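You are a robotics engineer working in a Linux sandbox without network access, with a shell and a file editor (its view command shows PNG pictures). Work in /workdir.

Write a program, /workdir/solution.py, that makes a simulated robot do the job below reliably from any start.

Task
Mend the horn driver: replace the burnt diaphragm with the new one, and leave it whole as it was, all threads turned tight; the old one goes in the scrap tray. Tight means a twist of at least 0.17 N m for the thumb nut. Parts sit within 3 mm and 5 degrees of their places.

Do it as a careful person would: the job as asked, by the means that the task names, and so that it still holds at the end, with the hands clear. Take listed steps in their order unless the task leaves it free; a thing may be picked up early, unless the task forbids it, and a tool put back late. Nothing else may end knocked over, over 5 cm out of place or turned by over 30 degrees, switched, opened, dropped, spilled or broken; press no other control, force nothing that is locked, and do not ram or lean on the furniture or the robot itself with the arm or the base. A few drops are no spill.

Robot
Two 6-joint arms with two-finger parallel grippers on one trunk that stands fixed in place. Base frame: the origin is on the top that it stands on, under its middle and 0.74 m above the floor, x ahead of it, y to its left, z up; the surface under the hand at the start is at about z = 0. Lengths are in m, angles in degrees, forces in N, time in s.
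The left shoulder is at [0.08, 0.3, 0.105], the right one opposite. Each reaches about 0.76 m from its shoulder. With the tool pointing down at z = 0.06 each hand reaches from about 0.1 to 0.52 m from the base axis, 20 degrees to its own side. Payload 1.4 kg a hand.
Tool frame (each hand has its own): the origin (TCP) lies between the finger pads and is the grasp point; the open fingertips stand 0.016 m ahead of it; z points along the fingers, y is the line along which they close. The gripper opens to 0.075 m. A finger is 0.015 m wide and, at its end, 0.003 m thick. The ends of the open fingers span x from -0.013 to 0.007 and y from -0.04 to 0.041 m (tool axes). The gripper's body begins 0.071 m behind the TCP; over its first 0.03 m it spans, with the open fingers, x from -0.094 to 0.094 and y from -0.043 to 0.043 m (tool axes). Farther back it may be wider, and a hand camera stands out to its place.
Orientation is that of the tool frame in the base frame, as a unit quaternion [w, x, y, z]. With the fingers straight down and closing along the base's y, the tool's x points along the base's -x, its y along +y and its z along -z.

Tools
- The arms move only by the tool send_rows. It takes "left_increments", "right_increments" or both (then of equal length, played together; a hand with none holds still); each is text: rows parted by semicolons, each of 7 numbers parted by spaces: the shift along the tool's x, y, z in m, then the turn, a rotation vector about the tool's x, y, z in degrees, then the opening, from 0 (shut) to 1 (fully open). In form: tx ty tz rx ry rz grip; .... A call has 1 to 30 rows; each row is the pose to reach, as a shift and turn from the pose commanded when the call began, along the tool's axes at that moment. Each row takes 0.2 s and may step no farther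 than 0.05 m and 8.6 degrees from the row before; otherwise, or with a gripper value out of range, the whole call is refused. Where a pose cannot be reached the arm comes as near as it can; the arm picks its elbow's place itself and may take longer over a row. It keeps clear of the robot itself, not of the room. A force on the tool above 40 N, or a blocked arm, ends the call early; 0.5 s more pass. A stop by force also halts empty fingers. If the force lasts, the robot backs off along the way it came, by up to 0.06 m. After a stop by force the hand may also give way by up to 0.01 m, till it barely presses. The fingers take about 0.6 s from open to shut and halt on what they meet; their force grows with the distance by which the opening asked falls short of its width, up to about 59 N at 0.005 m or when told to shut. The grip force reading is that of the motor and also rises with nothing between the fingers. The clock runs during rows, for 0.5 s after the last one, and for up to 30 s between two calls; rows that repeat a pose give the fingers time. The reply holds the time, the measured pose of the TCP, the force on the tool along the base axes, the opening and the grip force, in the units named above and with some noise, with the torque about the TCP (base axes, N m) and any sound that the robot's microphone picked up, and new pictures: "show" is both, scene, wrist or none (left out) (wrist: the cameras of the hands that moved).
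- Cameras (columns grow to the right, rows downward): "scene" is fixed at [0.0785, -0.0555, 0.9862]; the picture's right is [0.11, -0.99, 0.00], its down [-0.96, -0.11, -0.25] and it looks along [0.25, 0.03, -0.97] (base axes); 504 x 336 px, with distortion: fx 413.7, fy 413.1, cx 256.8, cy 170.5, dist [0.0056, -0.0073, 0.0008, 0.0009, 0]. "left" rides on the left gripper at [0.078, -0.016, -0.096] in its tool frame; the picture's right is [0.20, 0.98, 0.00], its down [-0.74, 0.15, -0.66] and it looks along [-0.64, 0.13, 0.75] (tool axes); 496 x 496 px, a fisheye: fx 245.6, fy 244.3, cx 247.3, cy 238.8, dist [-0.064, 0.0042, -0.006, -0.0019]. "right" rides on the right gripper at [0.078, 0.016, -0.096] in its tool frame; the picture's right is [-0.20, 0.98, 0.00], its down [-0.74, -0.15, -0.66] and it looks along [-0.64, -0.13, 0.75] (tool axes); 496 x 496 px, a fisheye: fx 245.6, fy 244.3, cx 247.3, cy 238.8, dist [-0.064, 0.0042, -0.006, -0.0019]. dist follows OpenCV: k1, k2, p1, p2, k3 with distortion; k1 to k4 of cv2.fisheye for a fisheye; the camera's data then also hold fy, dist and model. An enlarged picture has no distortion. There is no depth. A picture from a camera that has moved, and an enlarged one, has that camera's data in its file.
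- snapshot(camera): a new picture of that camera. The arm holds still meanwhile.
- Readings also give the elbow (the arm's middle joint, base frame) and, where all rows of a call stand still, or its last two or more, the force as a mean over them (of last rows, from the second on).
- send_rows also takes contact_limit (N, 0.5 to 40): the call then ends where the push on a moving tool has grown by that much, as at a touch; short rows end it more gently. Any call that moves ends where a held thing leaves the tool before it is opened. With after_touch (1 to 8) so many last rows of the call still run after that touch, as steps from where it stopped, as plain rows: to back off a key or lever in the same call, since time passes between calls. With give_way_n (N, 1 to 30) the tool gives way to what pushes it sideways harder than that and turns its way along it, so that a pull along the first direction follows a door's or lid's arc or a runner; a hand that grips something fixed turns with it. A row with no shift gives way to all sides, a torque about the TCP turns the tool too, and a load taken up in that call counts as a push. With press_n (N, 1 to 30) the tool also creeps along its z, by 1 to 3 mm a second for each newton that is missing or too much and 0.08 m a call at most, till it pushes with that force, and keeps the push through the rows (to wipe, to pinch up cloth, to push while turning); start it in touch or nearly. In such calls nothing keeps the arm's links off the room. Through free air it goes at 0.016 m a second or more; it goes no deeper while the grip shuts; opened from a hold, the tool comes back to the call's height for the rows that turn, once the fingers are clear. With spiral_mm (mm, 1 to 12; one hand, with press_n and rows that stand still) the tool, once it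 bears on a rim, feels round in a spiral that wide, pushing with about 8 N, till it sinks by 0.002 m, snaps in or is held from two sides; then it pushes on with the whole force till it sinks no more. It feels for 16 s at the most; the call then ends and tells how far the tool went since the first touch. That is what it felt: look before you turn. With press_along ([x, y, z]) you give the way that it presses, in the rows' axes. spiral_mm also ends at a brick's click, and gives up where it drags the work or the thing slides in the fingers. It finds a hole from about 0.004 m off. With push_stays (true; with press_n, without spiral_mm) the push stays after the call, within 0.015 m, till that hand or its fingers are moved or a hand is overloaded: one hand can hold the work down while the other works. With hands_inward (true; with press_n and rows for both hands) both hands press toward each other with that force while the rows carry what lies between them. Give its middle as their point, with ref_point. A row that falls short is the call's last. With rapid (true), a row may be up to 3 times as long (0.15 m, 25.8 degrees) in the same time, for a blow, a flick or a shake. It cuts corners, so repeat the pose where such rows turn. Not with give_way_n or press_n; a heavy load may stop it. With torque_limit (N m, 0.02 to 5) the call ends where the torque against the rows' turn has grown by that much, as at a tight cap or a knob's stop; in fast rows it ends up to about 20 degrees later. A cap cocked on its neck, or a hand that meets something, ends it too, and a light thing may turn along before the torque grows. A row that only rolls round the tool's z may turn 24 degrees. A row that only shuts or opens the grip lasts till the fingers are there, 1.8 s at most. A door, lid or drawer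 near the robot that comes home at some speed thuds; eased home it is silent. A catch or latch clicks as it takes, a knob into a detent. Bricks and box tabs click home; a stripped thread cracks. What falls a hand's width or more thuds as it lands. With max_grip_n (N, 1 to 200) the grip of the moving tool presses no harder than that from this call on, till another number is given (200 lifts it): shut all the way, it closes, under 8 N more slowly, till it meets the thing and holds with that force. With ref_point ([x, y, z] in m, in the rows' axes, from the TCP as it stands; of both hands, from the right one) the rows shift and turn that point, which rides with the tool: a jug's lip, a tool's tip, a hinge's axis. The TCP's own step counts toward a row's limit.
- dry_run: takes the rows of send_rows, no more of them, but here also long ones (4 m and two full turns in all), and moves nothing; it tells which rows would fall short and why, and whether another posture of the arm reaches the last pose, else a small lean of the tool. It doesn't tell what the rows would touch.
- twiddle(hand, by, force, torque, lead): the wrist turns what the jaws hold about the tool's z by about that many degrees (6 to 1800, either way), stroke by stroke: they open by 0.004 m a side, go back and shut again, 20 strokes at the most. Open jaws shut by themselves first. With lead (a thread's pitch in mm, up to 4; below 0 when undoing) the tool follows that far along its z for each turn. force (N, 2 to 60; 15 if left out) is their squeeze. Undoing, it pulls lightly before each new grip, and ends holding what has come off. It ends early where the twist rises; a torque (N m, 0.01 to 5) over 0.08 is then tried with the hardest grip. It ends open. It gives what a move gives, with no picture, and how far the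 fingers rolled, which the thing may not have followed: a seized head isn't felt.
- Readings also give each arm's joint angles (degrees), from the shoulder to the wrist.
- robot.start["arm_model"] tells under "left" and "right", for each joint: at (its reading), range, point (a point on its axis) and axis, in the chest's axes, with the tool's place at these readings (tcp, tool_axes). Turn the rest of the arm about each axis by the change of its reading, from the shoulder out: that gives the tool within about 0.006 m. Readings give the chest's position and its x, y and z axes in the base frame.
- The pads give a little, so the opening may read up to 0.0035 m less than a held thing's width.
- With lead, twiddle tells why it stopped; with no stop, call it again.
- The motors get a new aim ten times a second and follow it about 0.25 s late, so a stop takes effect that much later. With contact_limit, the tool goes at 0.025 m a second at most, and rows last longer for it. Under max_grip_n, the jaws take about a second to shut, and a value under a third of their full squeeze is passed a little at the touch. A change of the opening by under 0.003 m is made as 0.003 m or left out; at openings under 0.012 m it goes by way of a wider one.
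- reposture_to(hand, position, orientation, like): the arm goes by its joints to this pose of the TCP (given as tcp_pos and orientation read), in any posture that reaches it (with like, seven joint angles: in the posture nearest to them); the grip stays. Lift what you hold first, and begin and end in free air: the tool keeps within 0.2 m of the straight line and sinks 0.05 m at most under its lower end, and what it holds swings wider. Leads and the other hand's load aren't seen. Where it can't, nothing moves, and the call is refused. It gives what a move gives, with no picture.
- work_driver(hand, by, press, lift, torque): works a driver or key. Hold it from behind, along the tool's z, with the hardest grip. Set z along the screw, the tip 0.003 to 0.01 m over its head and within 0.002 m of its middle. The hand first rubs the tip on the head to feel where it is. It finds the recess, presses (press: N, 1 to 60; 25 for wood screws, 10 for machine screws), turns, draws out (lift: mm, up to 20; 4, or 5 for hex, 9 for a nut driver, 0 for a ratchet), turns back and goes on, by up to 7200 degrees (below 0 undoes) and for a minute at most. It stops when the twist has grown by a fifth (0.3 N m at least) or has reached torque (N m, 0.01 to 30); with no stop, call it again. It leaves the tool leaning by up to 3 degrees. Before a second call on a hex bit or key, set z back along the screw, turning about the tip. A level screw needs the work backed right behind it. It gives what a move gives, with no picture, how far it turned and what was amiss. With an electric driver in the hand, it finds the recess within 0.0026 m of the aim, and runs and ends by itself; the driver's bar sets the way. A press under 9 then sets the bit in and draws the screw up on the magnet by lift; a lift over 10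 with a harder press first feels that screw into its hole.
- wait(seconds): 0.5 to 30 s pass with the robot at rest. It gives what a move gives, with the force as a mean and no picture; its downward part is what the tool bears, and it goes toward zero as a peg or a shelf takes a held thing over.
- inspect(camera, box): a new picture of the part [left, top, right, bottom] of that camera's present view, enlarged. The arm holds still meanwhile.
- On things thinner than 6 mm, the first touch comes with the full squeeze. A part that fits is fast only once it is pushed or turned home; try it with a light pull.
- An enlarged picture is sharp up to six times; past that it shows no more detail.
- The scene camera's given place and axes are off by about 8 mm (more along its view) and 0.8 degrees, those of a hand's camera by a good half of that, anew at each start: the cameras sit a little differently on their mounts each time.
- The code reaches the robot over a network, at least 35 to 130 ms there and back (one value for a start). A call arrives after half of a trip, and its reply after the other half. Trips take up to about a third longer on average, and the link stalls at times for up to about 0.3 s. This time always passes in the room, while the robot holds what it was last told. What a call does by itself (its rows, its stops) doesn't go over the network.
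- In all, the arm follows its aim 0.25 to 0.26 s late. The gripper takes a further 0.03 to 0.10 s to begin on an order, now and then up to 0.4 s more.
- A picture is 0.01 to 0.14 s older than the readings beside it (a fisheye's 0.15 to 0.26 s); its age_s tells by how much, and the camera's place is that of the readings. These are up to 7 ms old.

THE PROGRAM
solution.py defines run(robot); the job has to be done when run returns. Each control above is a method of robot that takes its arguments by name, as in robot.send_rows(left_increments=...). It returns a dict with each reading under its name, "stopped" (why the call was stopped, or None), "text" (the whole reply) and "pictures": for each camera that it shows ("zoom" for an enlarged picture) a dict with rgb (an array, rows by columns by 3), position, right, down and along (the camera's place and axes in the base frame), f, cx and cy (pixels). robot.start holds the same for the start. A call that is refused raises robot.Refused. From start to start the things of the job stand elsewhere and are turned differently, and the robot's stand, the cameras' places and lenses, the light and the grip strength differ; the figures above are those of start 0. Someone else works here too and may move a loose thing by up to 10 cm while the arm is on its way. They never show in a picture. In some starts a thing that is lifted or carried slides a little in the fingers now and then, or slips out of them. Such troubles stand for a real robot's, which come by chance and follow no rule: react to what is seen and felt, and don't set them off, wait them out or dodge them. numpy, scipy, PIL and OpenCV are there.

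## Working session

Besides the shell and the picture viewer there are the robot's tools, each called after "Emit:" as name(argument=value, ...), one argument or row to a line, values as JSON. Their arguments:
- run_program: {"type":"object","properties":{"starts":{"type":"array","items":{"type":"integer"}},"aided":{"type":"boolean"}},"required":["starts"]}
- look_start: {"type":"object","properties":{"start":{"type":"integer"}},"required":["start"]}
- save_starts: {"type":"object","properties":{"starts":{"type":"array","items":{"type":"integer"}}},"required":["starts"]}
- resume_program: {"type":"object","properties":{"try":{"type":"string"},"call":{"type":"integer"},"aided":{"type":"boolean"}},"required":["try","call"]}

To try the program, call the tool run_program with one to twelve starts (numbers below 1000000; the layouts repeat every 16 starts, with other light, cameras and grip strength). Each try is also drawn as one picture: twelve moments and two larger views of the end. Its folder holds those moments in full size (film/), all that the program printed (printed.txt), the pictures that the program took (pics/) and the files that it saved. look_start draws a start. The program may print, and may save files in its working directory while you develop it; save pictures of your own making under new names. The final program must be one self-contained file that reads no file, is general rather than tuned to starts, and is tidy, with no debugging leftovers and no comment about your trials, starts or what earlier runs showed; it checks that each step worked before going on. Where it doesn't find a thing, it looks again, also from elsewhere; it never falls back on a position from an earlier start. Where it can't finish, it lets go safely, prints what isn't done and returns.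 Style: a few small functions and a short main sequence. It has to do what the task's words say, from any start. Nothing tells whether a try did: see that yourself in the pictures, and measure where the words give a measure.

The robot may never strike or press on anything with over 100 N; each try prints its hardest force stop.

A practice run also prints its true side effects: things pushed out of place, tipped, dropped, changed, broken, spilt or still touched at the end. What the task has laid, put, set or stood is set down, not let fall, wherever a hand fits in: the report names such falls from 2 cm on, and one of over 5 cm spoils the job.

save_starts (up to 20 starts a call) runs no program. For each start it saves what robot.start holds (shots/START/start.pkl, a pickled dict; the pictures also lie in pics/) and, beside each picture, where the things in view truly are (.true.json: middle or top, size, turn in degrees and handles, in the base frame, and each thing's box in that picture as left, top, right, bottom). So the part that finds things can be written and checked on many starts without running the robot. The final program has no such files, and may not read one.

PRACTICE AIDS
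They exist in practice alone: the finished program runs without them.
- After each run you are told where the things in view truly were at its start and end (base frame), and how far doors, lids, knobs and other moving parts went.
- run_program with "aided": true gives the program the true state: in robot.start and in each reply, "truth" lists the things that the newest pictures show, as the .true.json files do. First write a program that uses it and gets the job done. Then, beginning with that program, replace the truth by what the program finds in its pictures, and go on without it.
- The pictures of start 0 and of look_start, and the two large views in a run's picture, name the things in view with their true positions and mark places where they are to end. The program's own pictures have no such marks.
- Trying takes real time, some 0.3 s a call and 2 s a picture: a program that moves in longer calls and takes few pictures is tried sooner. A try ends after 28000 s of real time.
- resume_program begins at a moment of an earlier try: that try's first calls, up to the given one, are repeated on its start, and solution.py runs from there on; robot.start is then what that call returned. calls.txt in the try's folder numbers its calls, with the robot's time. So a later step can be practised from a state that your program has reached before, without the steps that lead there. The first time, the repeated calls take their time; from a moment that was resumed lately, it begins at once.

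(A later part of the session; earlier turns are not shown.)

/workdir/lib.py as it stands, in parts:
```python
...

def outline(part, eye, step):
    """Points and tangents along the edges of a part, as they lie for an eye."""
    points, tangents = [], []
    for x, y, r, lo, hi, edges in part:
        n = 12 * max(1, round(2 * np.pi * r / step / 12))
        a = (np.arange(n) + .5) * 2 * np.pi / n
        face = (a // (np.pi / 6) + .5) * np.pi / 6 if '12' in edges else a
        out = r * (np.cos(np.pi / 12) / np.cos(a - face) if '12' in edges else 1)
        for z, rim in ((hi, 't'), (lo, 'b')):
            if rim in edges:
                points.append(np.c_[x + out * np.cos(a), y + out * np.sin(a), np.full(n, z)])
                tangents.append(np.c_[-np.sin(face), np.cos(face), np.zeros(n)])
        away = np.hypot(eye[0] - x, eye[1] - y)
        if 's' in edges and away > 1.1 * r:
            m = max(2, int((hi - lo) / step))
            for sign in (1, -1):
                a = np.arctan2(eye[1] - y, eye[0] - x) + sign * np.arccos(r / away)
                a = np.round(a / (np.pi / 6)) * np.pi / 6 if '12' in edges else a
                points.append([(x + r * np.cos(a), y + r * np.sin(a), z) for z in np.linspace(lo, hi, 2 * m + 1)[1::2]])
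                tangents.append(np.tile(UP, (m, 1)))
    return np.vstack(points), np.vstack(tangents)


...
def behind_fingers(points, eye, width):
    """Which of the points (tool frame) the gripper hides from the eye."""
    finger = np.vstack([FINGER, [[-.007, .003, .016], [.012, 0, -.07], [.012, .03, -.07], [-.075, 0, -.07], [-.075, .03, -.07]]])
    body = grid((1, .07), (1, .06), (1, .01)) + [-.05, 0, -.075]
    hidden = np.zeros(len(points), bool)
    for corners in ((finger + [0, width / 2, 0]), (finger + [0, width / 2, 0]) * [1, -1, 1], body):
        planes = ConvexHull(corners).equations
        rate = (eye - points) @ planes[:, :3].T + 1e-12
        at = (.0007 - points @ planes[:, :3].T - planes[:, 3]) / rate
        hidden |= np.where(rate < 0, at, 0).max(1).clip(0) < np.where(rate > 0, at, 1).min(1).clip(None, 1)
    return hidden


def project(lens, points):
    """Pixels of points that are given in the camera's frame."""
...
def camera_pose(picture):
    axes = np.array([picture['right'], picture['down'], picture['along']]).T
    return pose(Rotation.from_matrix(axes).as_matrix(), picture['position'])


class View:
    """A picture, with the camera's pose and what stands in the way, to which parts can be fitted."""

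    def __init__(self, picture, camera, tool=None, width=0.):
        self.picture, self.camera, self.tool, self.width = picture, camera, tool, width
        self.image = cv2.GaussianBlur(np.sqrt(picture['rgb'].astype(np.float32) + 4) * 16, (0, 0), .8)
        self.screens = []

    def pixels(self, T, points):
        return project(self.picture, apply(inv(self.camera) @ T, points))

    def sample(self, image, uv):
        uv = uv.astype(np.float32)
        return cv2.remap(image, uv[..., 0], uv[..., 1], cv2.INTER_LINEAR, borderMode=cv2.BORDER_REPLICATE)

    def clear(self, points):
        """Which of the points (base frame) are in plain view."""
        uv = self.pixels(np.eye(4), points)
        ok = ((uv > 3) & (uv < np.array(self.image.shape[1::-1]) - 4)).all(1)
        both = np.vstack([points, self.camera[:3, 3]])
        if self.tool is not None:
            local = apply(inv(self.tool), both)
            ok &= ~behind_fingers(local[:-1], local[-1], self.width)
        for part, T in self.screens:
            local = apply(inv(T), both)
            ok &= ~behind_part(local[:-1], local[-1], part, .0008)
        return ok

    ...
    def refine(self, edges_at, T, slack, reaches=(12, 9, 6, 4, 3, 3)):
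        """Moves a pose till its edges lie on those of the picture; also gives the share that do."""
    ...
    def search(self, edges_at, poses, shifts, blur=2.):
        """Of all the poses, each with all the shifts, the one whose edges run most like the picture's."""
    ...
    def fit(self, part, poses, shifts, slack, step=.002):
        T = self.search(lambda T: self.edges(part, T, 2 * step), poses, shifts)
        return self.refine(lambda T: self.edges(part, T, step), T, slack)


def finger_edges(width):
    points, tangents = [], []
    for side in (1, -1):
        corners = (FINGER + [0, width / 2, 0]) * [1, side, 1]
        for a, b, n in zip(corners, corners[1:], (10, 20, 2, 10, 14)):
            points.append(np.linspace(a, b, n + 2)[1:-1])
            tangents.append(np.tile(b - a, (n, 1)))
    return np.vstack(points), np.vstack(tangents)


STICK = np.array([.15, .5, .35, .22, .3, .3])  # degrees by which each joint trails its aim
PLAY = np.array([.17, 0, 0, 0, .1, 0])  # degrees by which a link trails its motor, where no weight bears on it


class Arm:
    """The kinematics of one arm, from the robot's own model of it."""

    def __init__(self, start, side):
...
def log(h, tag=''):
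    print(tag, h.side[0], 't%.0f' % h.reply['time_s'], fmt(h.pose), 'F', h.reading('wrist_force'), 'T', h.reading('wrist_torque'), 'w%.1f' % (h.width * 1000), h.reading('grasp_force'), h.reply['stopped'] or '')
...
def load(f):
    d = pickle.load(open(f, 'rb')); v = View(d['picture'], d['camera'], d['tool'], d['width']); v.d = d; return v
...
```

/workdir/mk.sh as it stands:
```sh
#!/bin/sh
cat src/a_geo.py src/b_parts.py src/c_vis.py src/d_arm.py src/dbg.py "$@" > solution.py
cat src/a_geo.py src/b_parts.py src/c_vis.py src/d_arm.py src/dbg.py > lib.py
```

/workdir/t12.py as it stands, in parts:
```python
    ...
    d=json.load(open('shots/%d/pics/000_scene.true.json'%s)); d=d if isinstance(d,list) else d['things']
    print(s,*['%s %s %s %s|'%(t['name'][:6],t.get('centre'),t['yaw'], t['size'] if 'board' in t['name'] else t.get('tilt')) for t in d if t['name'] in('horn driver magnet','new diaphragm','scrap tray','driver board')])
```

View /workdir/v/a.png

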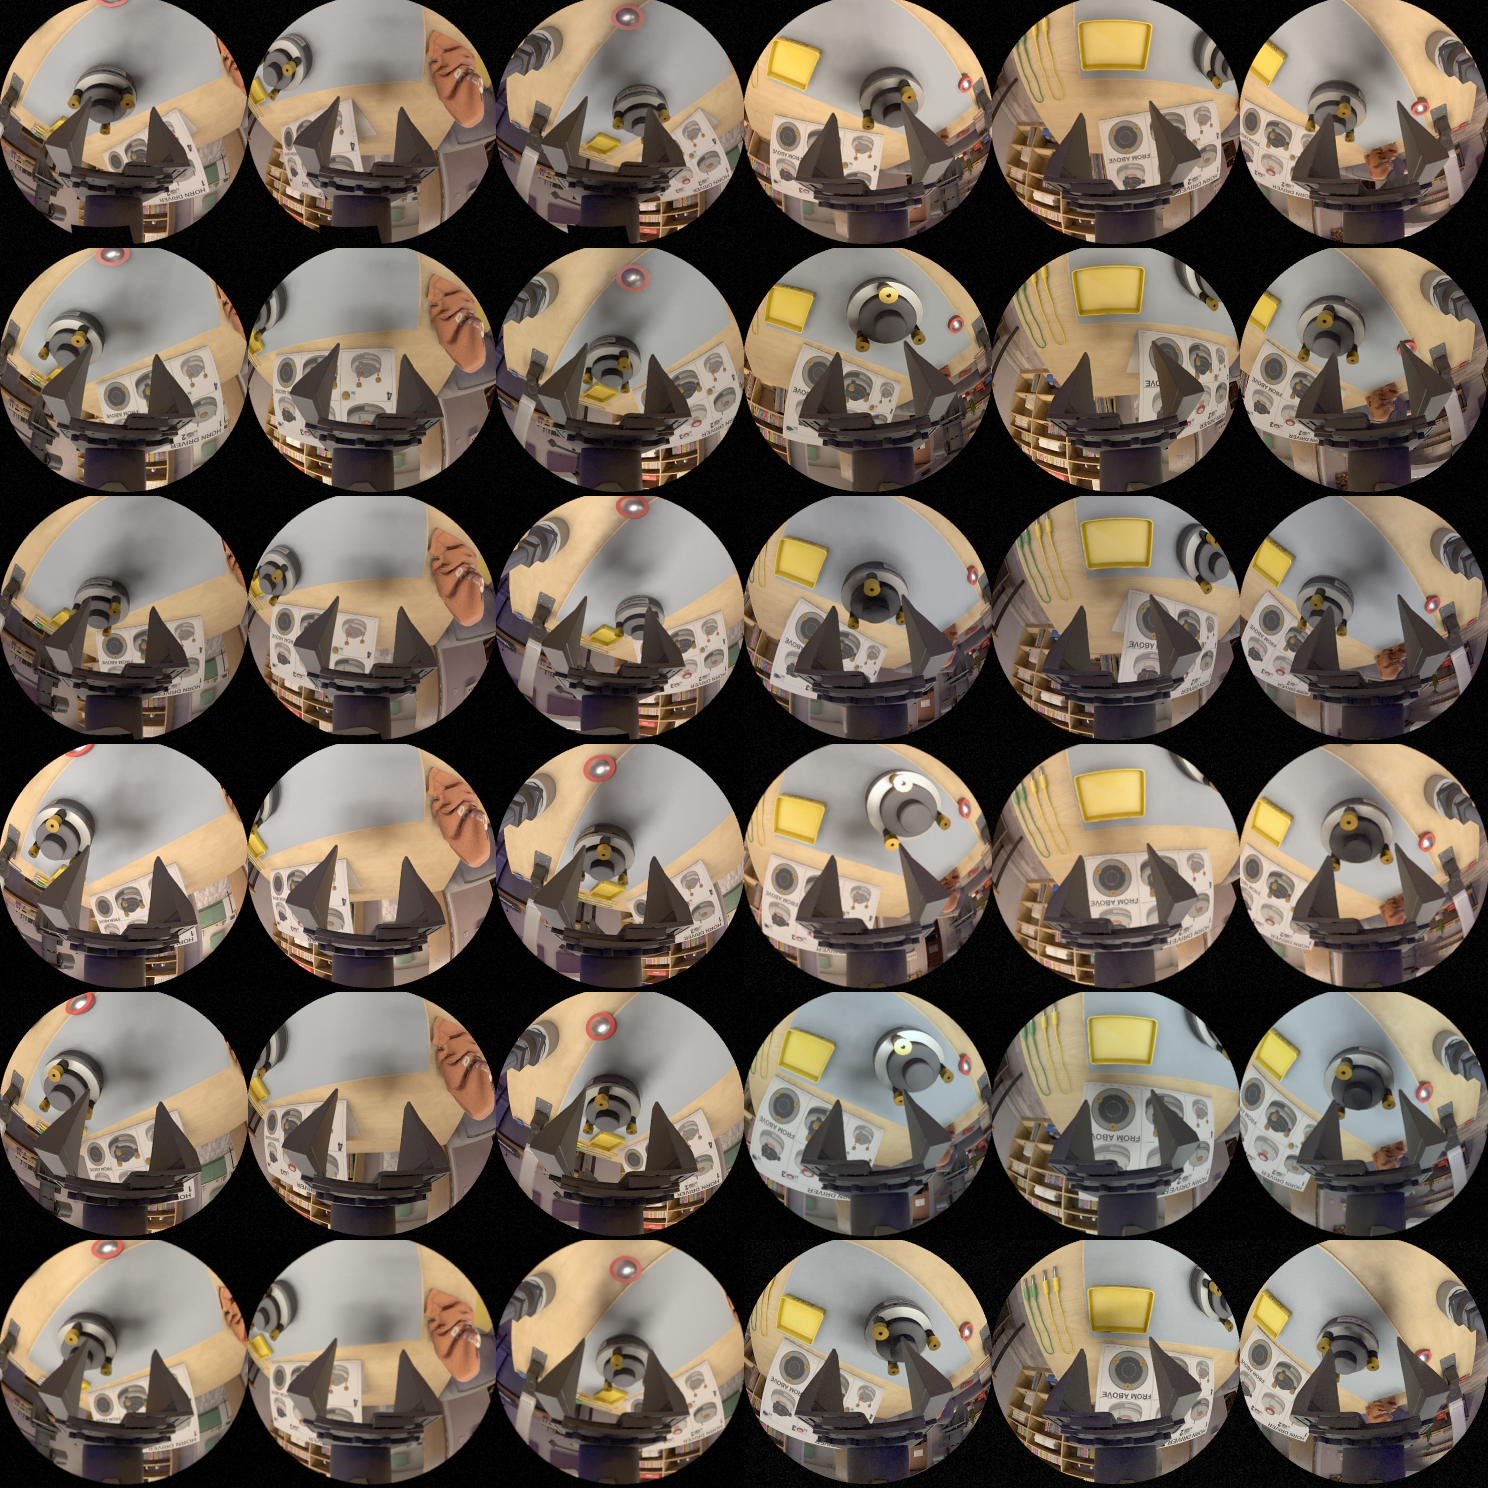

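```bash
cd /workdir && cp -r src src_old && cat > src/a_geo.py <<'E'
"""Mends the horn driver: nuts and cover off, burnt diaphragm to the tray, new one in, cover and nuts on.

The arms' readings are too coarse for the studs, so each hand finds its true pose by fitting a model
of the driver to the edges in its own camera's picture. Lengths are in m and angles in degrees.
"""
import cv2
import numpy as np
from scipy.optimize import least_squares
from scipy.spatial import ConvexHull
from scipy.spatial.transform import Rotation

inv, norm = np.linalg.inv, np.linalg.norm
UP = np.array([0., 0., 1.])


class Mishap(Exception):
    """A step did not work; it may when it is tried again."""


# ---------------------------------------------------------------- poses

def pose(R=np.eye(3), t=(0, 0, 0)):
    T = np.eye(4)
    T[:3, :3], T[:3, 3] = R, t
    return T


def shift(x=0., y=0., z=0.):
    return pose(t=(x, y, z))


def rot(v):
    return cv2.Rodrigues(np.asarray(v, float))[0]


def spin(degrees):
    return pose(rot([0, 0, np.radians(degrees)]))


def tip(degrees, toward=0.):
    """A tilt that leans the z axis toward a heading."""
    return spin(toward) @ pose(rot([0, np.radians(degrees), 0])) @ spin(-toward)


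def twist(x):
    return pose(rot(x[3:]), x[:3])


def untwist(T):
    return np.r_[T[:3, 3], Rotation.from_matrix(T[:3, :3]).as_rotvec()]


def apply(T, X):
    return np.asarray(X) @ T[:3, :3].T + T[:3, 3]


def raised(T, z):
    return shift(z=z) @ T


def heading(v):
    return np.degrees(np.arctan2(v[1], v[0]))


def wrap(angle, period=360):
    return (angle + period / 2) % period - period / 2


def tilt(T):
    return np.degrees(np.arccos(np.clip(T[2, 2], -1, 1)))


def apart(A, B):
    return norm(A[:2, 3] - B[:2, 3])


def upright(T, z):
    return shift(*T[:2, 3], z) @ spin(heading(T[:, 0]))


def grasp(point, yaw, lean=0.):
    """The tool's pose with its pads at a point and its camera looking along yaw; the fingers lean that way."""
    return pose(t=point) @ spin(yaw) @ tip(180 - lean) @ shift(z=-.010)


def grid(*axes):
    """All points of a lattice; each axis is given as (half the count, step)."""
    lines = [np.arange(-n, n + 1) * step for n, step in axes]
    return np.stack(np.meshgrid(*lines, indexing='ij'), -1).reshape(-1, len(axes))
E
cat > src/b_parts.py <<'E'


# ---------------------------------------------------------------- shapes
# A part is a list of upright cylinders (x, y, radius, bottom, top, edges) in its own frame, whose
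# origin is the middle of its foot. Edges: t top rim, b bottom rim, s sides, 12 twelve-sided.

BOARD = .012  # height of the mat that everything stands on
PLATE, EAR, STUD_TIP = .046, .064, .076  # heights on the driver
THREAD = .0062  # how far a nut rises till it is off its thread
PITCH = .001
STUDS = [.058 * np.array([np.cos(a), np.sin(a)]) for a in np.radians([0, 120, 240])]
MAGNET = ([(0, 0, .072, .008, .036, 'tbs'), (0, 0, .070, .036, .045, 'ts'), (0, 0, .069, .045, PLATE, 't'),
           (0, 0, .019, PLATE, .051, 'tbs'), (0, 0, .017, .051, .053, 't')]
          + [(x, y, .003, PLATE, .0745, 'bs') for x, y in STUDS] + [(x, y, .002, .0745, STUD_TIP, 't') for x, y in STUDS])
COVER = ([(0, 0, .050, 0, .016, 'tbs'), (0, 0, .048, .016, .018, 't'), (0, 0, .026, .018, .038, 'tbs'), (0, 0, .024, .038, .040, 't')]
         + [(x, y, .0105, 0, .018, 'tbs') for x, y in STUDS] + [(x, y, .00375, .017, .018, 't') for x, y in STUDS])
NUT = [(0, 0, .0125, .007, .020, 'tbs12'), (0, 0, .0032, .019, .020, 't'), (0, 0, .0083, 0, .007, 'bs')]
ROUND_NUT = [(0, 0, .0122, .007, .020, 'tbs')] + NUT[1:]
DIAPHRAGM = [(0, 0, .029, 0, .012, 'tbs'), (0, 0, .0205, .011, .012, 't'), (0, 0, .011, .012, .021, '')]
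TRAY_SIZE, TRAY_FLOOR = (.120, .100), .004
TRAY = [(x, y, .002, 0, .025, '') for x, y in grid((15, .0039), (12, .004)) if abs(x) > .058 or abs(y) > .047]
CAMERA_POST = [(0, 0, .052, 0, .045, ''), (0, 0, .040, .045, .09, ''), (0, 0, .022, .09, .14, '')]
# The outline of a finger (x, outward, z in the tool frame), from its back over the tip to its front.
FINGER = np.array([[8.3, 16.5, -40], [7.2, 6.5, -13.5], [5.8, 2.5, 15.9], [4.4, .2, 16.3], [-6.6, 0, 15.8],
                   [-31.3, .5, -15]]) / 1000
FINGER_ROOT = np.array([[12, 0, -70], [12, 30, -70], [-75, 0, -70], [-75, 30, -70]]) / 1000


def moved(part, x=0., y=0., z=0.):
    return [(a + x, b + y, r, lo + z, hi + z, edges) for a, b, r, lo, hi, edges in part]


def hull(part, T):
    """Points round the rims of a part at a pose."""
    around = np.arange(16) * np.pi / 8
    return apply(T, [(x + r * np.cos(a), y + r * np.sin(a), z) for x, y, r, lo, hi, _ in part for z in (lo, hi) for a in around])


def distance(points, part, T):
    """How near the points come to a part at a pose."""
    S, local = np.array([solid[:5] for solid in part]), apply(inv(T), points)[:, None]
    return np.maximum(norm(local[..., :2] - S[:, :2], axis=2) - S[:, 2], local[..., 2] - S[:, 4]).min()


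def fingers(width):
    """The corners of the two fingers, in the tool frame."""
    corners = np.vstack([FINGER, [-.007, .003, .016], FINGER_ROOT]) + [0, width / 2, 0]
    return [corners, corners * [1, -1, 1]]


def gripper(width):
    """Points on the fingers, the gripper's body and its camera, in the tool frame."""
    edges = [np.linspace(f[a], f[b], 8) for f in fingers(width) for a, b in ((2, 1), (1, 8), (4, 9), (6, 10), (4, 5))]
    return np.vstack(edges + [grid((5, .02), (3, .02), (1, .03)) - [0, 0, .101]])
E
python3 - <<'E'
s=open('/workdir/src/c_vis.py').read()
s=s.replace('''

def outline(''','''

# ---------------------------------------------------------------- seeing

CELL = .004
PLAN = grid((50, CELL), (90, CELL)).reshape(101, 181, 2) + [.25, -.02]  # the bench that the hands work over
RED, YELLOW, DARK = 'red', 'yellow', 'dark'


def outline(''',1)
s=s.replace('''    finger = np.vstack([FINGER, [[-.007, .003, .016], [.012, 0, -.07], [.012, .03, -.07], [-.075, 0, -.07], [-.075, .03, -.07]]])
    body = grid((1, .07), (1, .06), (1, .01)) + [-.05, 0, -.075]
    hidden = np.zeros(len(points), bool)
    for corners in ((finger + [0, width / 2, 0]), (finger + [0, width / 2, 0]) * [1, -1, 1], body):
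''','''    hidden = np.zeros(len(points), bool)
    for corners in fingers(width) + [grid((1, .07), (1, .07), (1, .03)) + [-.05, 0, -.095]]:
''')
s=s.replace('''        ok = ((uv > 3) & (uv < np.array(self.image.shape[1::-1]) - 4)).all(1)
        both = np.vstack([points, self.camera[:3, 3]])
        if self.tool is not None:
            local = apply(inv(self.tool), both)
            ok &= ~behind_fingers(local[:-1], local[-1], self.width)
''','''        ok = ((uv > 3) & (uv < np.array(self.image.shape[1::-1]) - 4)).all(1)
        rays = apply(inv(self.camera), points)
        ok &= rays[:, 2] > .5 * norm(rays, axis=1)
        both = np.vstack([points, self.camera[:3, 3]])
        local = apply(inv(self.tool), both)
        ok &= ~behind_fingers(local[:-1], local[-1], self.width)
''')
s=s.replace("def __init__(self, picture, camera, tool=None, width=0.):","def __init__(self, picture, camera, tool, width):")
s=s.replace('''        return self.refine(lambda T: self.edges(part, T, step), T, slack)
''','''        return self.refine(lambda T: self.edges(part, T, step), T, slack)

    def plan(self, z):
        """The tints of the bench, as seen from above and at a height, and where it is in plain view."""
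        points = np.dstack([PLAN, np.full(PLAN.shape[:2], z)])
        r, g, b = np.moveaxis(self.sample(self.image, self.pixels(np.eye(4), points)) ** 2, -1, 0)
        light = r + g + b
        seen = self.clear(points.reshape(-1, 3)).reshape(light.shape) & (norm(PLAN - self.camera[:2, 3], axis=2) < .33)
        return {RED: (r + b - 2 * g) / light, YELLOW: (g - b) / light, DARK: -np.log(light) / 4}, seen

    def blobs(self, tint, radius, z):
        """The places that stand out most by a tint over about that radius, the best first."""
        tints, seen = self.plan(z)
        (inside, cover), (around, weight) = ([cv2.GaussianBlur(np.float32(a), (0, 0), k * radius / CELL) for a in (tints[tint] * seen, seen)]
                                             for k in (.6, 1.5))
        score = (inside / (cover + 1e-3) - around / (weight + 1e-3)) * np.minimum(1, 2 * cover)
        peaks = (score == cv2.dilate(score, np.ones((7, 7)))) & (score > .015)
        return PLAN[peaks][np.argsort(-score[peaks])]
''')
open('/workdir/src/c_vis.py','w').write(s)
E
cat >> src/dbg.py <<'E'
def downward(point, yaw): return grasp(point, yaw) @ shift(z=.01)
E
sed -i '/^def hull(part, T):/,+1d' src/dbg.py
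./mk.sh && cat > t20.py <<'E'
from lib import *
import json,glob,sys
def truth(s):
    T={}
    for f in glob.glob('shots/%d/pics/*.true.json'%s):
        for t in json.load(open(f))['things']: T[t['name']]=t
    return T
WHOLE=MAGNET+moved(COVER,z=PLATE)+sum((moved(ROUND_NUT,*s,EAR) for s in STUDS),[])
if __name__=='__main__':
  for s in range(1,13):
    T=truth(s); c=np.array(T['horn driver magnet']['centre'][:2]); yaw=T['horn driver magnet']['yaw']+90
    out=[]
    for f in sorted(glob.glob('runs/021_start%d/00[1-6]*.pkl'%s)):
        v=load(f); t0=time.time()
        b=v.blobs(DARK,.05,BOARD+.06)
        out.append(str([int(1000*norm(p-c)) for p in b[:3]]))
    print(s,' '.join(out))
E
python3 t20.py
```

```text
1 [25, 268, 301] [17, 353, 222] [302, 22, 254] [43, 235, 161] [35, 266] [243, 40, 198]
2 [5, 196, 77] [77, 31, 196] [241, 32, 201] [36, 242, 213] [44, 195, 211] [37, 237, 198]
3 [264, 41, 130] [38, 397, 268] [295, 39, 212] [9, 154, 258] [19, 210] [357, 24, 161]
4 [16, 161, 236] [86, 416, 131] [20, 83, 173] [34, 228] [90, 269] [6, 283]
5 [178, 17, 225] [51, 410, 223] [82, 17, 178] [298, 27, 240] [301, 72] [19, 298, 283]
6 [17, 226, 334] [5, 389, 255] [67, 264] [14, 237, 360] [48, 74, 249] [27, 243, 314]
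7 [59, 295, 154] [41, 369, 237] [43, 288, 223] [23, 366] [29, 240] [31, 356, 180]
8 [36, 262, 135] [12, 380, 249] [31, 263, 194] [38, 280, 196] [30, 198, 230] [17, 314, 176]
9 [14, 311, 240] [8, 304, 177] [14, 340, 191] [21, 297, 234] [31, 308] [40, 257, 319]
10 [16, 241, 181] [23, 347, 224] [29, 289, 181] [9, 187, 408] [85, 288, 192] [23, 279, 225]
11 [21, 268, 352] [28, 409, 267] [39, 313, 207] [13, 314, 319] [11, 210] [15, 372, 161]
12 [38, 294, 316] [30, 368, 232] [337, 45, 212] [33, 290, 200] [36, 246] [354, 21, 196]
```

```bash
cd /workdir && cat > src/d_arm.py <<'E'


# ---------------------------------------------------------------- arms

STICK = np.array([.15, .5, .35, .22, .3, .3])  # degrees by which each joint trails its aim
PLAY = np.array([.17, 0, 0, 0, .1, 0])  # degrees by which a link trails its motor, where no weight bears on it
WIDEST = .075


class Arm:
    """The kinematics of one arm, from the robot's own model of it."""

    def __init__(self, start, side):
        model, used = start['arm_model'][side], [0, 1, 3, 4, 5, 6]
        chest = np.array(start['chest position'])
        self.at = np.array(model['at'])[used]
        self.low, self.high = np.array(model['range'])[used].T
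        self.points = np.array(model['point'])[used] + chest
        self.axes = np.array(model['axis'])[used]
        self.axes /= norm(self.axes, axis=1)[:, None]
        self.tool = pose(Rotation.from_matrix(np.array(model['tool_axes']).T).as_matrix(), model['tcp'] + chest)
        self.foot = shift(*self.points[0, :2])

    def forward(self, joints):
        """The tool's pose and the Jacobian."""
        T, points, axes = np.eye(4), [], []
        for axis, point, angle in zip(self.axes, self.points, np.radians(joints - self.at)):
            points.append(apply(T, point))
            axes.append(T[:3, :3] @ axis)
            R = rot(axis * angle)
            T = T @ pose(R, point - R @ point)
        T = T @ self.tool
        return T, np.vstack([np.cross(axes, T[:3, 3] - points).T, np.transpose(axes)])

    def bearing(self, T):
        return heading(T[:2, 3] - self.foot[:2, 3])

    def inverse(self, T):
        """Joint angles for a pose, heedless of their ranges, and whether they give it."""
        bearing = self.bearing(T)
        roll = wrap(heading(-T[:3, 0]) - bearing)
        joints = np.array([bearing * np.sign(self.axes[0, 2]), 25, 80, 75, 90, roll * np.sign(self.axes[5, 2])])
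        for _ in range(16):
            now, J = self.forward(joints)
            error = np.r_[T[:3, 3] - now[:3, 3], cv2.Rodrigues(T[:3, :3] @ now[:3, :3].T)[0].ravel()]
            if np.abs(error).max() < 2e-5:
                return joints, True
            step = np.degrees(np.linalg.solve(J.T @ J + 1e-6 * np.eye(6), J.T @ error))
            joints = joints + step * min(1, 20 / np.abs(step).max())
        return joints, False


class Hand:
    """One arm with its gripper and camera. Poses are true ones, not the readings, unless so named."""

    def __init__(self, robot, side):
        self.robot, self.side, self.arm, self.reply = robot, side, Arm(robot.start, side), robot.start
        self.lens = robot.start['pictures'][side]
        self.mount, self.mount_share = inv(self.read_pose) @ camera_pose(self.lens), .6
        self.offsets, self.patch, self.sightings = np.zeros(6), np.eye(4), []
        self.lag, self.give = np.zeros(6), np.zeros(6)
        self.aim, self.opening, self.moving = self.joints, min(WIDEST, self.width), False
        self.home = grasp(apply(self.arm.foot, [.22, 0, .15]), 0, 4)
        self.load, self.held = None, np.eye(4)

    def reading(self, name):
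        return np.array(self.reply[f'{self.side}_{name}'])

    @property
    def width(self):
        return float(self.reading('grip_width'))

    @property
    def read_pose(self):
        return pose(Rotation.from_quat(np.roll(self.reading('orientation'), -1)).as_matrix(), self.reading('tcp_pos'))

    @property
    def joints(self):
        return self.arm.inverse(self.read_pose)[0] - self.give

    @property
    def pose(self):
        return self.pose_at(self.joints)

    @property
    def goal(self):
        """The pose that the tool would have if nothing held it."""
        return self.pose_at(self.aim)

    def pose_at(self, joints):
        return self.patch @ self.arm.forward(joints + self.offsets)[0]

    def joints_for(self, T):
        return self.arm.inverse(inv(self.patch) @ T)[0] - self.offsets

    def margin(self, T):
        """How many degrees the joints have to spare at a pose."""
        joints, ok = self.arm.inverse(inv(self.patch) @ T)
        joints = joints - self.offsets
        return min(*(joints - self.arm.low), *(self.arm.high - joints)) if ok else -99.

    def learn(self, camera):
        """Takes in where the camera truly is, and refits the arm's errors."""
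        joints = self.joints
        self.sightings = [s for s in self.sightings if np.abs(s[0] - joints).max() > 4][-11:] + [(joints, camera)]

        def misfit(x):
            errors = [untwist(self.mount @ inv(C) @ pose(t=x[6:]) @ self.arm.forward(q + x[:6])[0]) for q, C in self.sightings]
            return np.r_[(np.array(errors) / ([.0015] * 3 + [.004] * 3)).ravel(), x[:6] / 2, x[6:] / [.03, .03, .005]]

        self.offsets = least_squares(misfit, np.r_[self.offsets, 0, 0, 0], x_scale=[1] * 6 + [.005] * 3, max_nfev=4).x[:6]
        self.patch = camera @ inv(self.mount) @ inv(self.arm.forward(joints + self.offsets)[0])

    def look(self, points=None, pad=12):
        """A picture of the hand's camera: whole, or enlarged round some points."""
        if self.moving:
            self.reply, self.moving = self.robot.wait(seconds=.5), False
        tool = self.pose
        if points is None:
            picture = self.robot.snapshot(camera=self.side)['pictures'][self.side]
        else:
            uv = project(self.lens, apply(inv(tool @ self.mount), points))
            size = min(np.ptp(uv, axis=0).max() + 2 * pad, 330)
            corner = np.clip((uv.min(0) + uv.max(0) - size) / 2, 20, 475 - size)
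            picture = self.robot.inspect(camera=self.side, box=[int(v) for v in (*corner, *(corner + size))])['pictures']['zoom']
        return View(picture, tool @ self.mount, tool, self.width)

    def calibrate(self):
        """Finds how the camera sits on its mount from where it sees the open fingers; keeps the clearest find."""
        edges = finger_edges(self.width)
        view = self.look(apply(self.pose, edges[0]), pad=20)
        shifts = grid((9, .001), (9, .001), (5, .003)) @ view.camera[:3, :3].T
        T = view.search(lambda T: edges, [view.tool], shifts)
        T, share = view.refine(lambda T: edges, T, [.02] * 3 + [.001] * 3)
        if share > self.mount_share:
            self.mount, self.mount_share = inv(T) @ view.camera, share

    def play(self, way, opening=None, free=True, **options):
        """Sends the arm along joint angles, aiming ahead by as much as each joint sticks; tells why it stopped early.

        Where a free tool ends off its aim, the next call makes that good; a held one is left to yield.
        """
        self.opening = self.opening if opening is None else opening
        origin = inv(self.arm.forward(self.aim + self.lag + self.give)[0])
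        rows = []
        for joints in np.clip(way, self.arm.low + .9, self.arm.high - .9):
            lead = 4 * (joints - self.aim) * (np.abs(joints - self.aim) > .06)
            self.lag, self.give = np.clip(self.lag + lead, -STICK, STICK), np.clip(self.give + lead, -PLAY, PLAY)
            step = untwist(origin @ self.arm.forward(joints + self.lag + self.give)[0])
            rows.append(' '.join(f'{v:.5f}' for v in (*step[:3], *np.degrees(step[3:]), self.opening / WIDEST)))
            self.aim = joints
        try:
            self.reply = self.robot.send_rows(**{self.side + '_increments': '; '.join(rows)}, **options)
        except self.robot.Refused as refusal:
            self.reply = dict(self.reply, stopped=str(refusal))
        self.moving = True
        if self.reply['stopped']:
            self.aim, self.lag = self.joints, np.zeros(6)
        elif free:
            self.aim, self.lag = self.joints, np.clip(self.lag + self.aim - self.joints, -STICK, STICK)
        return self.reply['stopped']

    def follow(self, way, **options):
        for first in range(0, len(way), 30):
            if self.play(way[first:first + 30], **options):
                raise Mishap(f'the {self.side} hand was stopped: {self.reply["stopped"]}')

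    def grip(self, opening, force=200):
        self.follow([self.aim], opening=opening, free=False, max_grip_n=force)

    def travel(self, T):
        """Goes to a pose by turning all joints evenly, which keeps them within their ranges."""
        end = np.clip(self.joints_for(T), self.arm.low + 1, self.arm.high - 1)
        way = untwist(inv(self.goal) @ self.pose_at(end))
        n = int(max(np.abs(end - self.aim).max() / 5, norm(way[:3]) / .02, np.degrees(norm(way[3:])) / 6)) + 1
        self.follow(np.linspace(self.aim, end, n + 1)[1:])

    def step(self, T, pace=.008, **options):
        """Goes to a pose in a straight line."""
        here = self.goal
        way = untwist(inv(here) @ T)
        n = int(max(norm(way[:3]) / pace, np.degrees(norm(way[3:])) / 5)) + 1
        self.follow([self.joints_for(here @ twist(way * (k + 1) / n)) for k in range(n)], **options)

    def error(self, T):
        """How far the tool is from a pose; a turn counts as it shows 0.05 m away."""
        way = untwist(inv(self.pose) @ T)
        return max(norm(way[:3]), .05 * norm(way[3:]))

    def settle(self, T, tolerance=.001):
        """Goes to a pose, and corrects the command till the tool has got there."""
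        for _ in range(6):
            if self.error(T) < tolerance:
                return
            self.step(T)
        if self.error(T) > .004:
            raise Mishap(f'the {self.side} hand does not get where it should')

    def lower(self, T, push=.005):
        """Goes straight down toward a pose till something bears the tool; tells how far above the pose that is."""
        before, height = np.inf, self.pose[2, 3] - T[2, 3]
        while before - height > .001 and height > -.025:
            self.step(raised(T, height - push), pace=.003, free=False)
            before, height = height, self.pose[2, 3] - T[2, 3]
        return height
E
cat > src/e_bench.py <<'E'


# ---------------------------------------------------------------- the bench

ON_DRIVER, ON_BENCH, IN_HAND, LOST = 'on the driver', 'on the bench', 'in the hand', 'lost'
LOOKOUTS = {'left': [(.28, .06), (.16, .13), (.31, .21), (.16, .02)], 'right': [(.28, -.10), (.17, -.14), (.34, -.25), (.37, -.10)]}


class Thing:
    """A loose part: how it looks, how it is gripped, where it belongs and where it is.

    It is gripped at a height where it has a width. On the way to its seat, which is a pose on the driver, it
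    meets its guides at the height entry and comes to rest at the height rest. Its looks repeat every period degrees.
    """

    def __init__(self, name, part, tint, width=0., height=0., seat=None, entry=0., rest=0., period=0, squeeze=200):
        self.name, self.part, self.tint, self.width, self.height = name, part, tint, width, height
        self.seat, self.entry, self.rest, self.period, self.squeeze = seat, entry, rest, period, squeeze
        self.radius = max(np.hypot(x, y) + r for x, y, r, *_ in part)
        self.top = max(solid[4] for solid in part)
        self.opening = min(WIDEST, width + .018)
        self.where, self.pose = LOST, None


class Bench:
    """What is known of the driver and the things round it, and the looking that keeps it up to date."""

    def __init__(self, robot):
        self.robot, self.hands = robot, [Hand(robot, side) for side in LOOKOUTS]
        self.nuts = [Thing(f'thumb nut {k + 1}', NUT, YELLOW, .024, .012, shift(*xy, EAR), STUD_TIP - EAR, THREAD, 30)
                     for k, xy in enumerate(STUDS)]
        self.cover = Thing('back cover', COVER, DARK, .052, .027, shift(z=PLATE), STUD_TIP - PLATE, period=120)
        self.old, self.new = (Thing(f'{age} diaphragm', DIAPHRAGM, RED, .058, .009, shift(z=PLATE), .007, squeeze=18)
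                              for age in ('burnt', 'new'))
        self.tray = Thing('scrap tray', TRAY, YELLOW)
        self.things = [*self.nuts, self.cover, self.old, self.new, self.tray]
        for thing in (*self.nuts, self.cover, self.old):
            thing.where, thing.pose = ON_DRIVER, thing.seat
        self.driver, self.found = np.eye(4), False
        self.bare, self.mat_hue, self.reserved = np.zeros(PLAN.shape[:2], bool), {}, []

    def solids(self, *left_out):
        """All that stands on the bench or the driver, as parts with poses."""
        things = [t for t in self.things if t.where in (ON_DRIVER, ON_BENCH) and t not in left_out]
        return [(MAGNET, self.driver), (CAMERA_POST, np.eye(4))] + [(t.part, t.pose) for t in things]

    def assembly(self):
        """The driver with all that is on it, as one part."""
        parts = [moved(ROUND_NUT if t in self.nuts else t.part, *(inv(self.driver) @ t.pose)[:3, 3])
                 for t in self.things if t.where == ON_DRIVER]
        return sum(parts, MAGNET)

    def screens(self, hand, *left_out):
        """What may stand between a hand's camera and the thing looked at."""
        load = [(hand.load.part, hand.pose @ hand.held)] if hand.load and hand.load not in left_out else []
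        return self.solids(*left_out) + load

    def fit_driver(self, hand, guess, reach=.006):
        """The driver's pose in an enlarged picture, and the camera's; None if it is not near the guess."""
        part = self.assembly()
        view = hand.look(hull(part, guess), 8 + 1000 * reach)
        view.screens = self.screens(hand, *(t for t in self.things if t.where == ON_DRIVER))[1:]
        T, share = view.fit(part, [guess], grid((4, reach / 4), (4, reach / 4), (2, reach / 3)), [.02] * 3 + [.1] * 3)
        return (T, view.camera) if share > .42 and tilt(T) < 12 else None

    def search_driver(self, hand):
        """The driver's pose wherever it is in a hand's view, and the camera's."""
        view, part = hand.look(), self.assembly()
        guesses = [shift(*xy, BOARD) for xy in view.blobs(DARK, .05, BOARD + .06)[:3]] + [self.driver] * self.found
        view.screens = [(hand.load.part, hand.pose @ hand.held)] if hand.load else []
        fits = []
        for T in guesses:
            T = view.search(lambda T: view.edges([s for s in part if s[:2] == (0, 0)], T, .005), [T], grid((20, .003), (20, .003), (3, .006)))
            turns = [upright(T, T[2, 3]) @ spin(heading(self.driver[:, 0]) - heading(T[:, 0]) + a) for a in range(-60, 60, 10)]
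            fits.append(view.fit(part, turns, grid((3, .003), (3, .003), (2, .004)), [.02] * 3 + [.1] * 3))
        T, share = max(fits, key=lambda fit: fit[1], default=(None, 0.))
        fit = share > .35 and self.fit_driver(hand, T)
        if not fit:
            raise Mishap('the driver is not in view')
        return fit

    def put_driver(self, T):
        for thing in self.things:
            if thing.where == ON_DRIVER:
                thing.pose = T @ inv(self.driver) @ thing.pose
        self.driver, self.found = T, True

    def sight(self, hand):
        """Finds where the hand truly is from its view of the driver, or where the driver has gone."""
        T, camera = (hand.sightings and self.fit_driver(hand, self.driver)) or self.search_driver(hand)
        if not self.found:
            hand.learn(upright(T, BOARD) @ inv(T) @ camera)
            hand.sightings = []
            self.put_driver(upright(inv(hand.patch) @ upright(T, BOARD), BOARD))
        elif hand.sightings and apart(T, self.driver) > .015:
            self.put_driver(upright(T, BOARD))
        hand.learn(self.driver @ inv(T) @ camera)

    def fit(self, hand, thing, guess, reach=.005, view=None):
        """A thing's pose in a picture, an enlarged one unless a view is given; None if it is not near the guess."""
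        view = view or hand.look(hull(thing.part, guess), 8 + 2000 * reach)
        view.screens = self.screens(hand, thing)
        poses = [guess]
        if thing.period:
            poses = [guess @ spin(a) for a in np.arange(-thing.period / 2, thing.period / 2, 5 if thing in self.nuts else 8)]
        elif reach > .01:
            poses = [upright(guess, guess[2, 3]) @ tip(*lean) for lean in [(0, 0)] + [(20, a) for a in range(0, 360, 45)]]
        n = 5 if reach < .01 else 9
        T, share = view.fit(thing.part, poses, grid((n, reach / n), (n, reach / n), (3, .002)),
                            [.01] * 3 + [.1, .1, .1 if thing.period else .001], step=min(.002, thing.radius / 15))
        return T if share > .45 else None

    def locate(self, hand, thing):
        """Takes a close look at a thing that is not in the hand."""
        if thing.where == ON_DRIVER:
            self.sight(hand)
        T = self.fit(hand, thing, thing.pose)
        T = self.fit(hand, thing, thing.pose, .02) if T is None else T
        if T is None:
            thing.where = LOST
            raise Mishap(f'the {thing.name} is not where it was')
        self.note(thing, T)

    def note(self, thing, T):
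        """Takes in a thing's pose; one that is on its guides is taken to be true to them."""
        seat = self.driver @ thing.seat
        rise = T[2, 3] - seat[2, 3]
        if apart(T, seat) < .003 and tilt(T) < 8 and -.004 < rise < thing.entry - .001:
            turn = wrap(heading(T[:, 0]) - heading(seat[:, 0]))
            thing.where, thing.pose = ON_DRIVER, raised(seat, max(0, rise)) @ spin(120 * round(turn / 120) * (thing is self.cover))
        else:
            thing.where, thing.pose = ON_BENCH, upright(T, T[2, 3]) if tilt(T) < 6 else T

    def feel(self, hand):
        """Makes sure that the hand still holds its load, and finds how."""
        thing = hand.load
        if hand.width < thing.width - .004:
            raise Mishap(f'the {thing.name} has slipped out of the fingers')
        T = self.fit(hand, thing, hand.pose @ hand.held)
        T = self.fit(hand, thing, hand.pose @ hand.held, .012) if T is None else T
        if T is None:
            raise Mishap(f'the {thing.name} does not sit in the fingers as it should')
        hand.held = inv(hand.pose) @ T

    def overview(self, hand):
        """A whole picture, from which the map of the bare mat is brought up to date."""
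        view = hand.look()
        view.screens = self.screens(hand)
        tints, seen = view.plan(BOARD)
        hue = np.dstack([tints[RED], tints[YELLOW]])
        near = seen & (norm(PLAN - self.driver[:2, 3], axis=2) < .13)
        if hand.side not in self.mat_hue and near.sum() > 100:
            self.mat_hue[hand.side] = np.median(hue[near], axis=0)
        if hand.side in self.mat_hue:
            self.bare[seen] = norm(hue[seen] - self.mat_hue[hand.side], axis=1) < .06
        return view

    def spot_tray(self, view):
        """The tray's pose, from the yellow patch of its size; None unless it is all in view."""
        view.screens = [screen for screen in view.screens if screen[0] is not TRAY]
        tints, seen = view.plan(BOARD + self.tray.top / 2)
        yellow = tints[YELLOW]
        for level in (.2, .18, .22, .16, .24):
            for border in cv2.findContours(np.uint8((yellow > level) & seen), cv2.RETR_EXTERNAL, cv2.CHAIN_APPROX_NONE)[0]:
                centre, size, angle = cv2.minAreaRect(np.float32(PLAN[border[:, 0, 1], border[:, 0, 0]]))
                spare = np.sort(size)[::-1] - TRAY_SIZE
                if (spare > -.012).all() and (spare < .025).all() and cv2.contourArea(border) * CELL ** 2 > .8 * np.prod(size):
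                    return shift(*centre, BOARD) @ spin(angle + 90 * (size[1] > size[0]))
        return None

    def spot(self, hand, thing, view):
        """Searches a whole view for a thing, and tells whether it is there."""
        if thing is self.tray:
            T = self.spot_tray(view)
            if T is not None:
                thing.where, thing.pose = ON_BENCH, T
            return T is not None
        view.screens = self.screens(hand, thing)
        for xy in view.blobs(thing.tint, min(thing.radius, .05), BOARD + thing.top / 2)[:3]:
            T = self.fit(hand, thing, shift(*xy, BOARD), .02)
            if T is not None:
                self.note(thing, T)
                return True
        return False
E
cat > src/f_move.py <<'E'


# ---------------------------------------------------------------- moving about

LEANS = (0, 4, 8, 12, 16, 20, 24, -8, -16, -24)
TURNS = (0, 25, -25, 50, -50, 75, -75, 100, -100)


def aloft(bench, hand, T):
    """The pose over T from which the hand and its load clear everything, leaning outward if the arm needs that."""
    ceiling = max(hull(part, P)[:, 2].max() for part, P in bench.solids() if part is not CAMERA_POST) + .012
    bulk = np.vstack([gripper(hand.opening)] + ([hull(hand.load.part, hand.held)] if hand.load else []))
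    ways = []
    for lean in range(0, 36, 3):
        P = pose(t=T[:3, 3]) @ tip(-lean, hand.arm.bearing(T)) @ pose(T[:3, :3])
        P = raised(P, max(0, ceiling - apply(P, bulk)[:, 2].min()))
        ways.append((hand.margin(P), P))
        if ways[-1][0] > 2:
            break
    return max(ways, key=lambda way: way[0])[1]


def cross(bench, hand, T):
    """Rises, and goes over everything to the pose over T."""
    up = aloft(bench, hand, hand.pose)
    if hand.error(up) > .003:
        hand.step(up, pace=.012)
    hand.travel(aloft(bench, hand, T))


def go(bench, hand, T):
    """Brings a hand over a pose, once the other is out of the way."""
    for other in bench.hands:
        if other is not hand and apart(other.pose, other.home) > .04:
            cross(bench, other, other.home)
    cross(bench, hand, T)


def tour(bench, near=None):
    """Takes the hands from one lookout to the next, the nearest to a pose first, and gives the view from each."""
    stops = [(hand, shift(x, y, .15)) for hand in bench.hands for x, y in LOOKOUTS[hand.side]]
    for hand, stop in stops if near is None else sorted(stops, key=lambda s: apart(s[1], near)):
        if hand.load is None:
            hand.grip(WIDEST)
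        go(bench, hand, grasp(stop[:3, 3], hand.arm.bearing(stop), 8))
        if hand.mount_share < .9 and hand.load is None:
            hand.calibrate()
        if not hand.sightings:
            try:
                bench.sight(hand)
            except Mishap:
                continue
        yield hand, bench.overview(hand)


def find(bench, thing):
    if not any(bench.spot(hand, thing, view) for hand, view in tour(bench, thing.pose)):
        raise Mishap(f'the {thing.name} is nowhere to be seen')


def ease(bench, hand, thing, place, grip):
    """How well a hand can hold a thing at a place and lift it from there: 1 with room to spare, below 0 not at all."""
    T = place @ grip
    margin = min(hand.margin(T), hand.margin(raised(T, thing.entry + .012)))
    if margin < 0:
        return margin
    points = apply(T, gripper(thing.opening + .004))
    body = points[len(points) - BODY_POINTS:]
    others = bench.solids(thing, *[bench.old] * (thing is bench.new))
    room = min(*(distance(points, *solid) for solid in others), points[:, 2].min() - hull(thing.part, place)[:, 2].min())
    body_room = min(*(distance(body, *solid) for solid in others), body[:, 2].min() - BOARD, (FAR_SIDE - body @ [1, 0, -.7]).min())
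    return min(1, margin / 4, 1 + room / .004, body_room / .015)


def ways(bench, hand, thing, place, grip):
    """The poses at a place that differ by a turn about the thing's axis, each with its merit."""
    level = heading(-(place @ grip)[:, 0]) - hand.arm.bearing(place)
    for turn in TURNS:
        P = place @ spin(turn - level)
        yield ease(bench, hand, thing, P, grip) - abs(turn) / 1000, P


def best_way(bench, hand, thing, place, grip):
    """The best of these poses, with its merit."""
    best = (-np.inf, place)
    for way in ways(bench, hand, thing, place, grip):
        best = max(best, way, key=lambda way: way[0])
        if best[0] > .89:
            break
    return best


def grips(bench, thing, goal=None):
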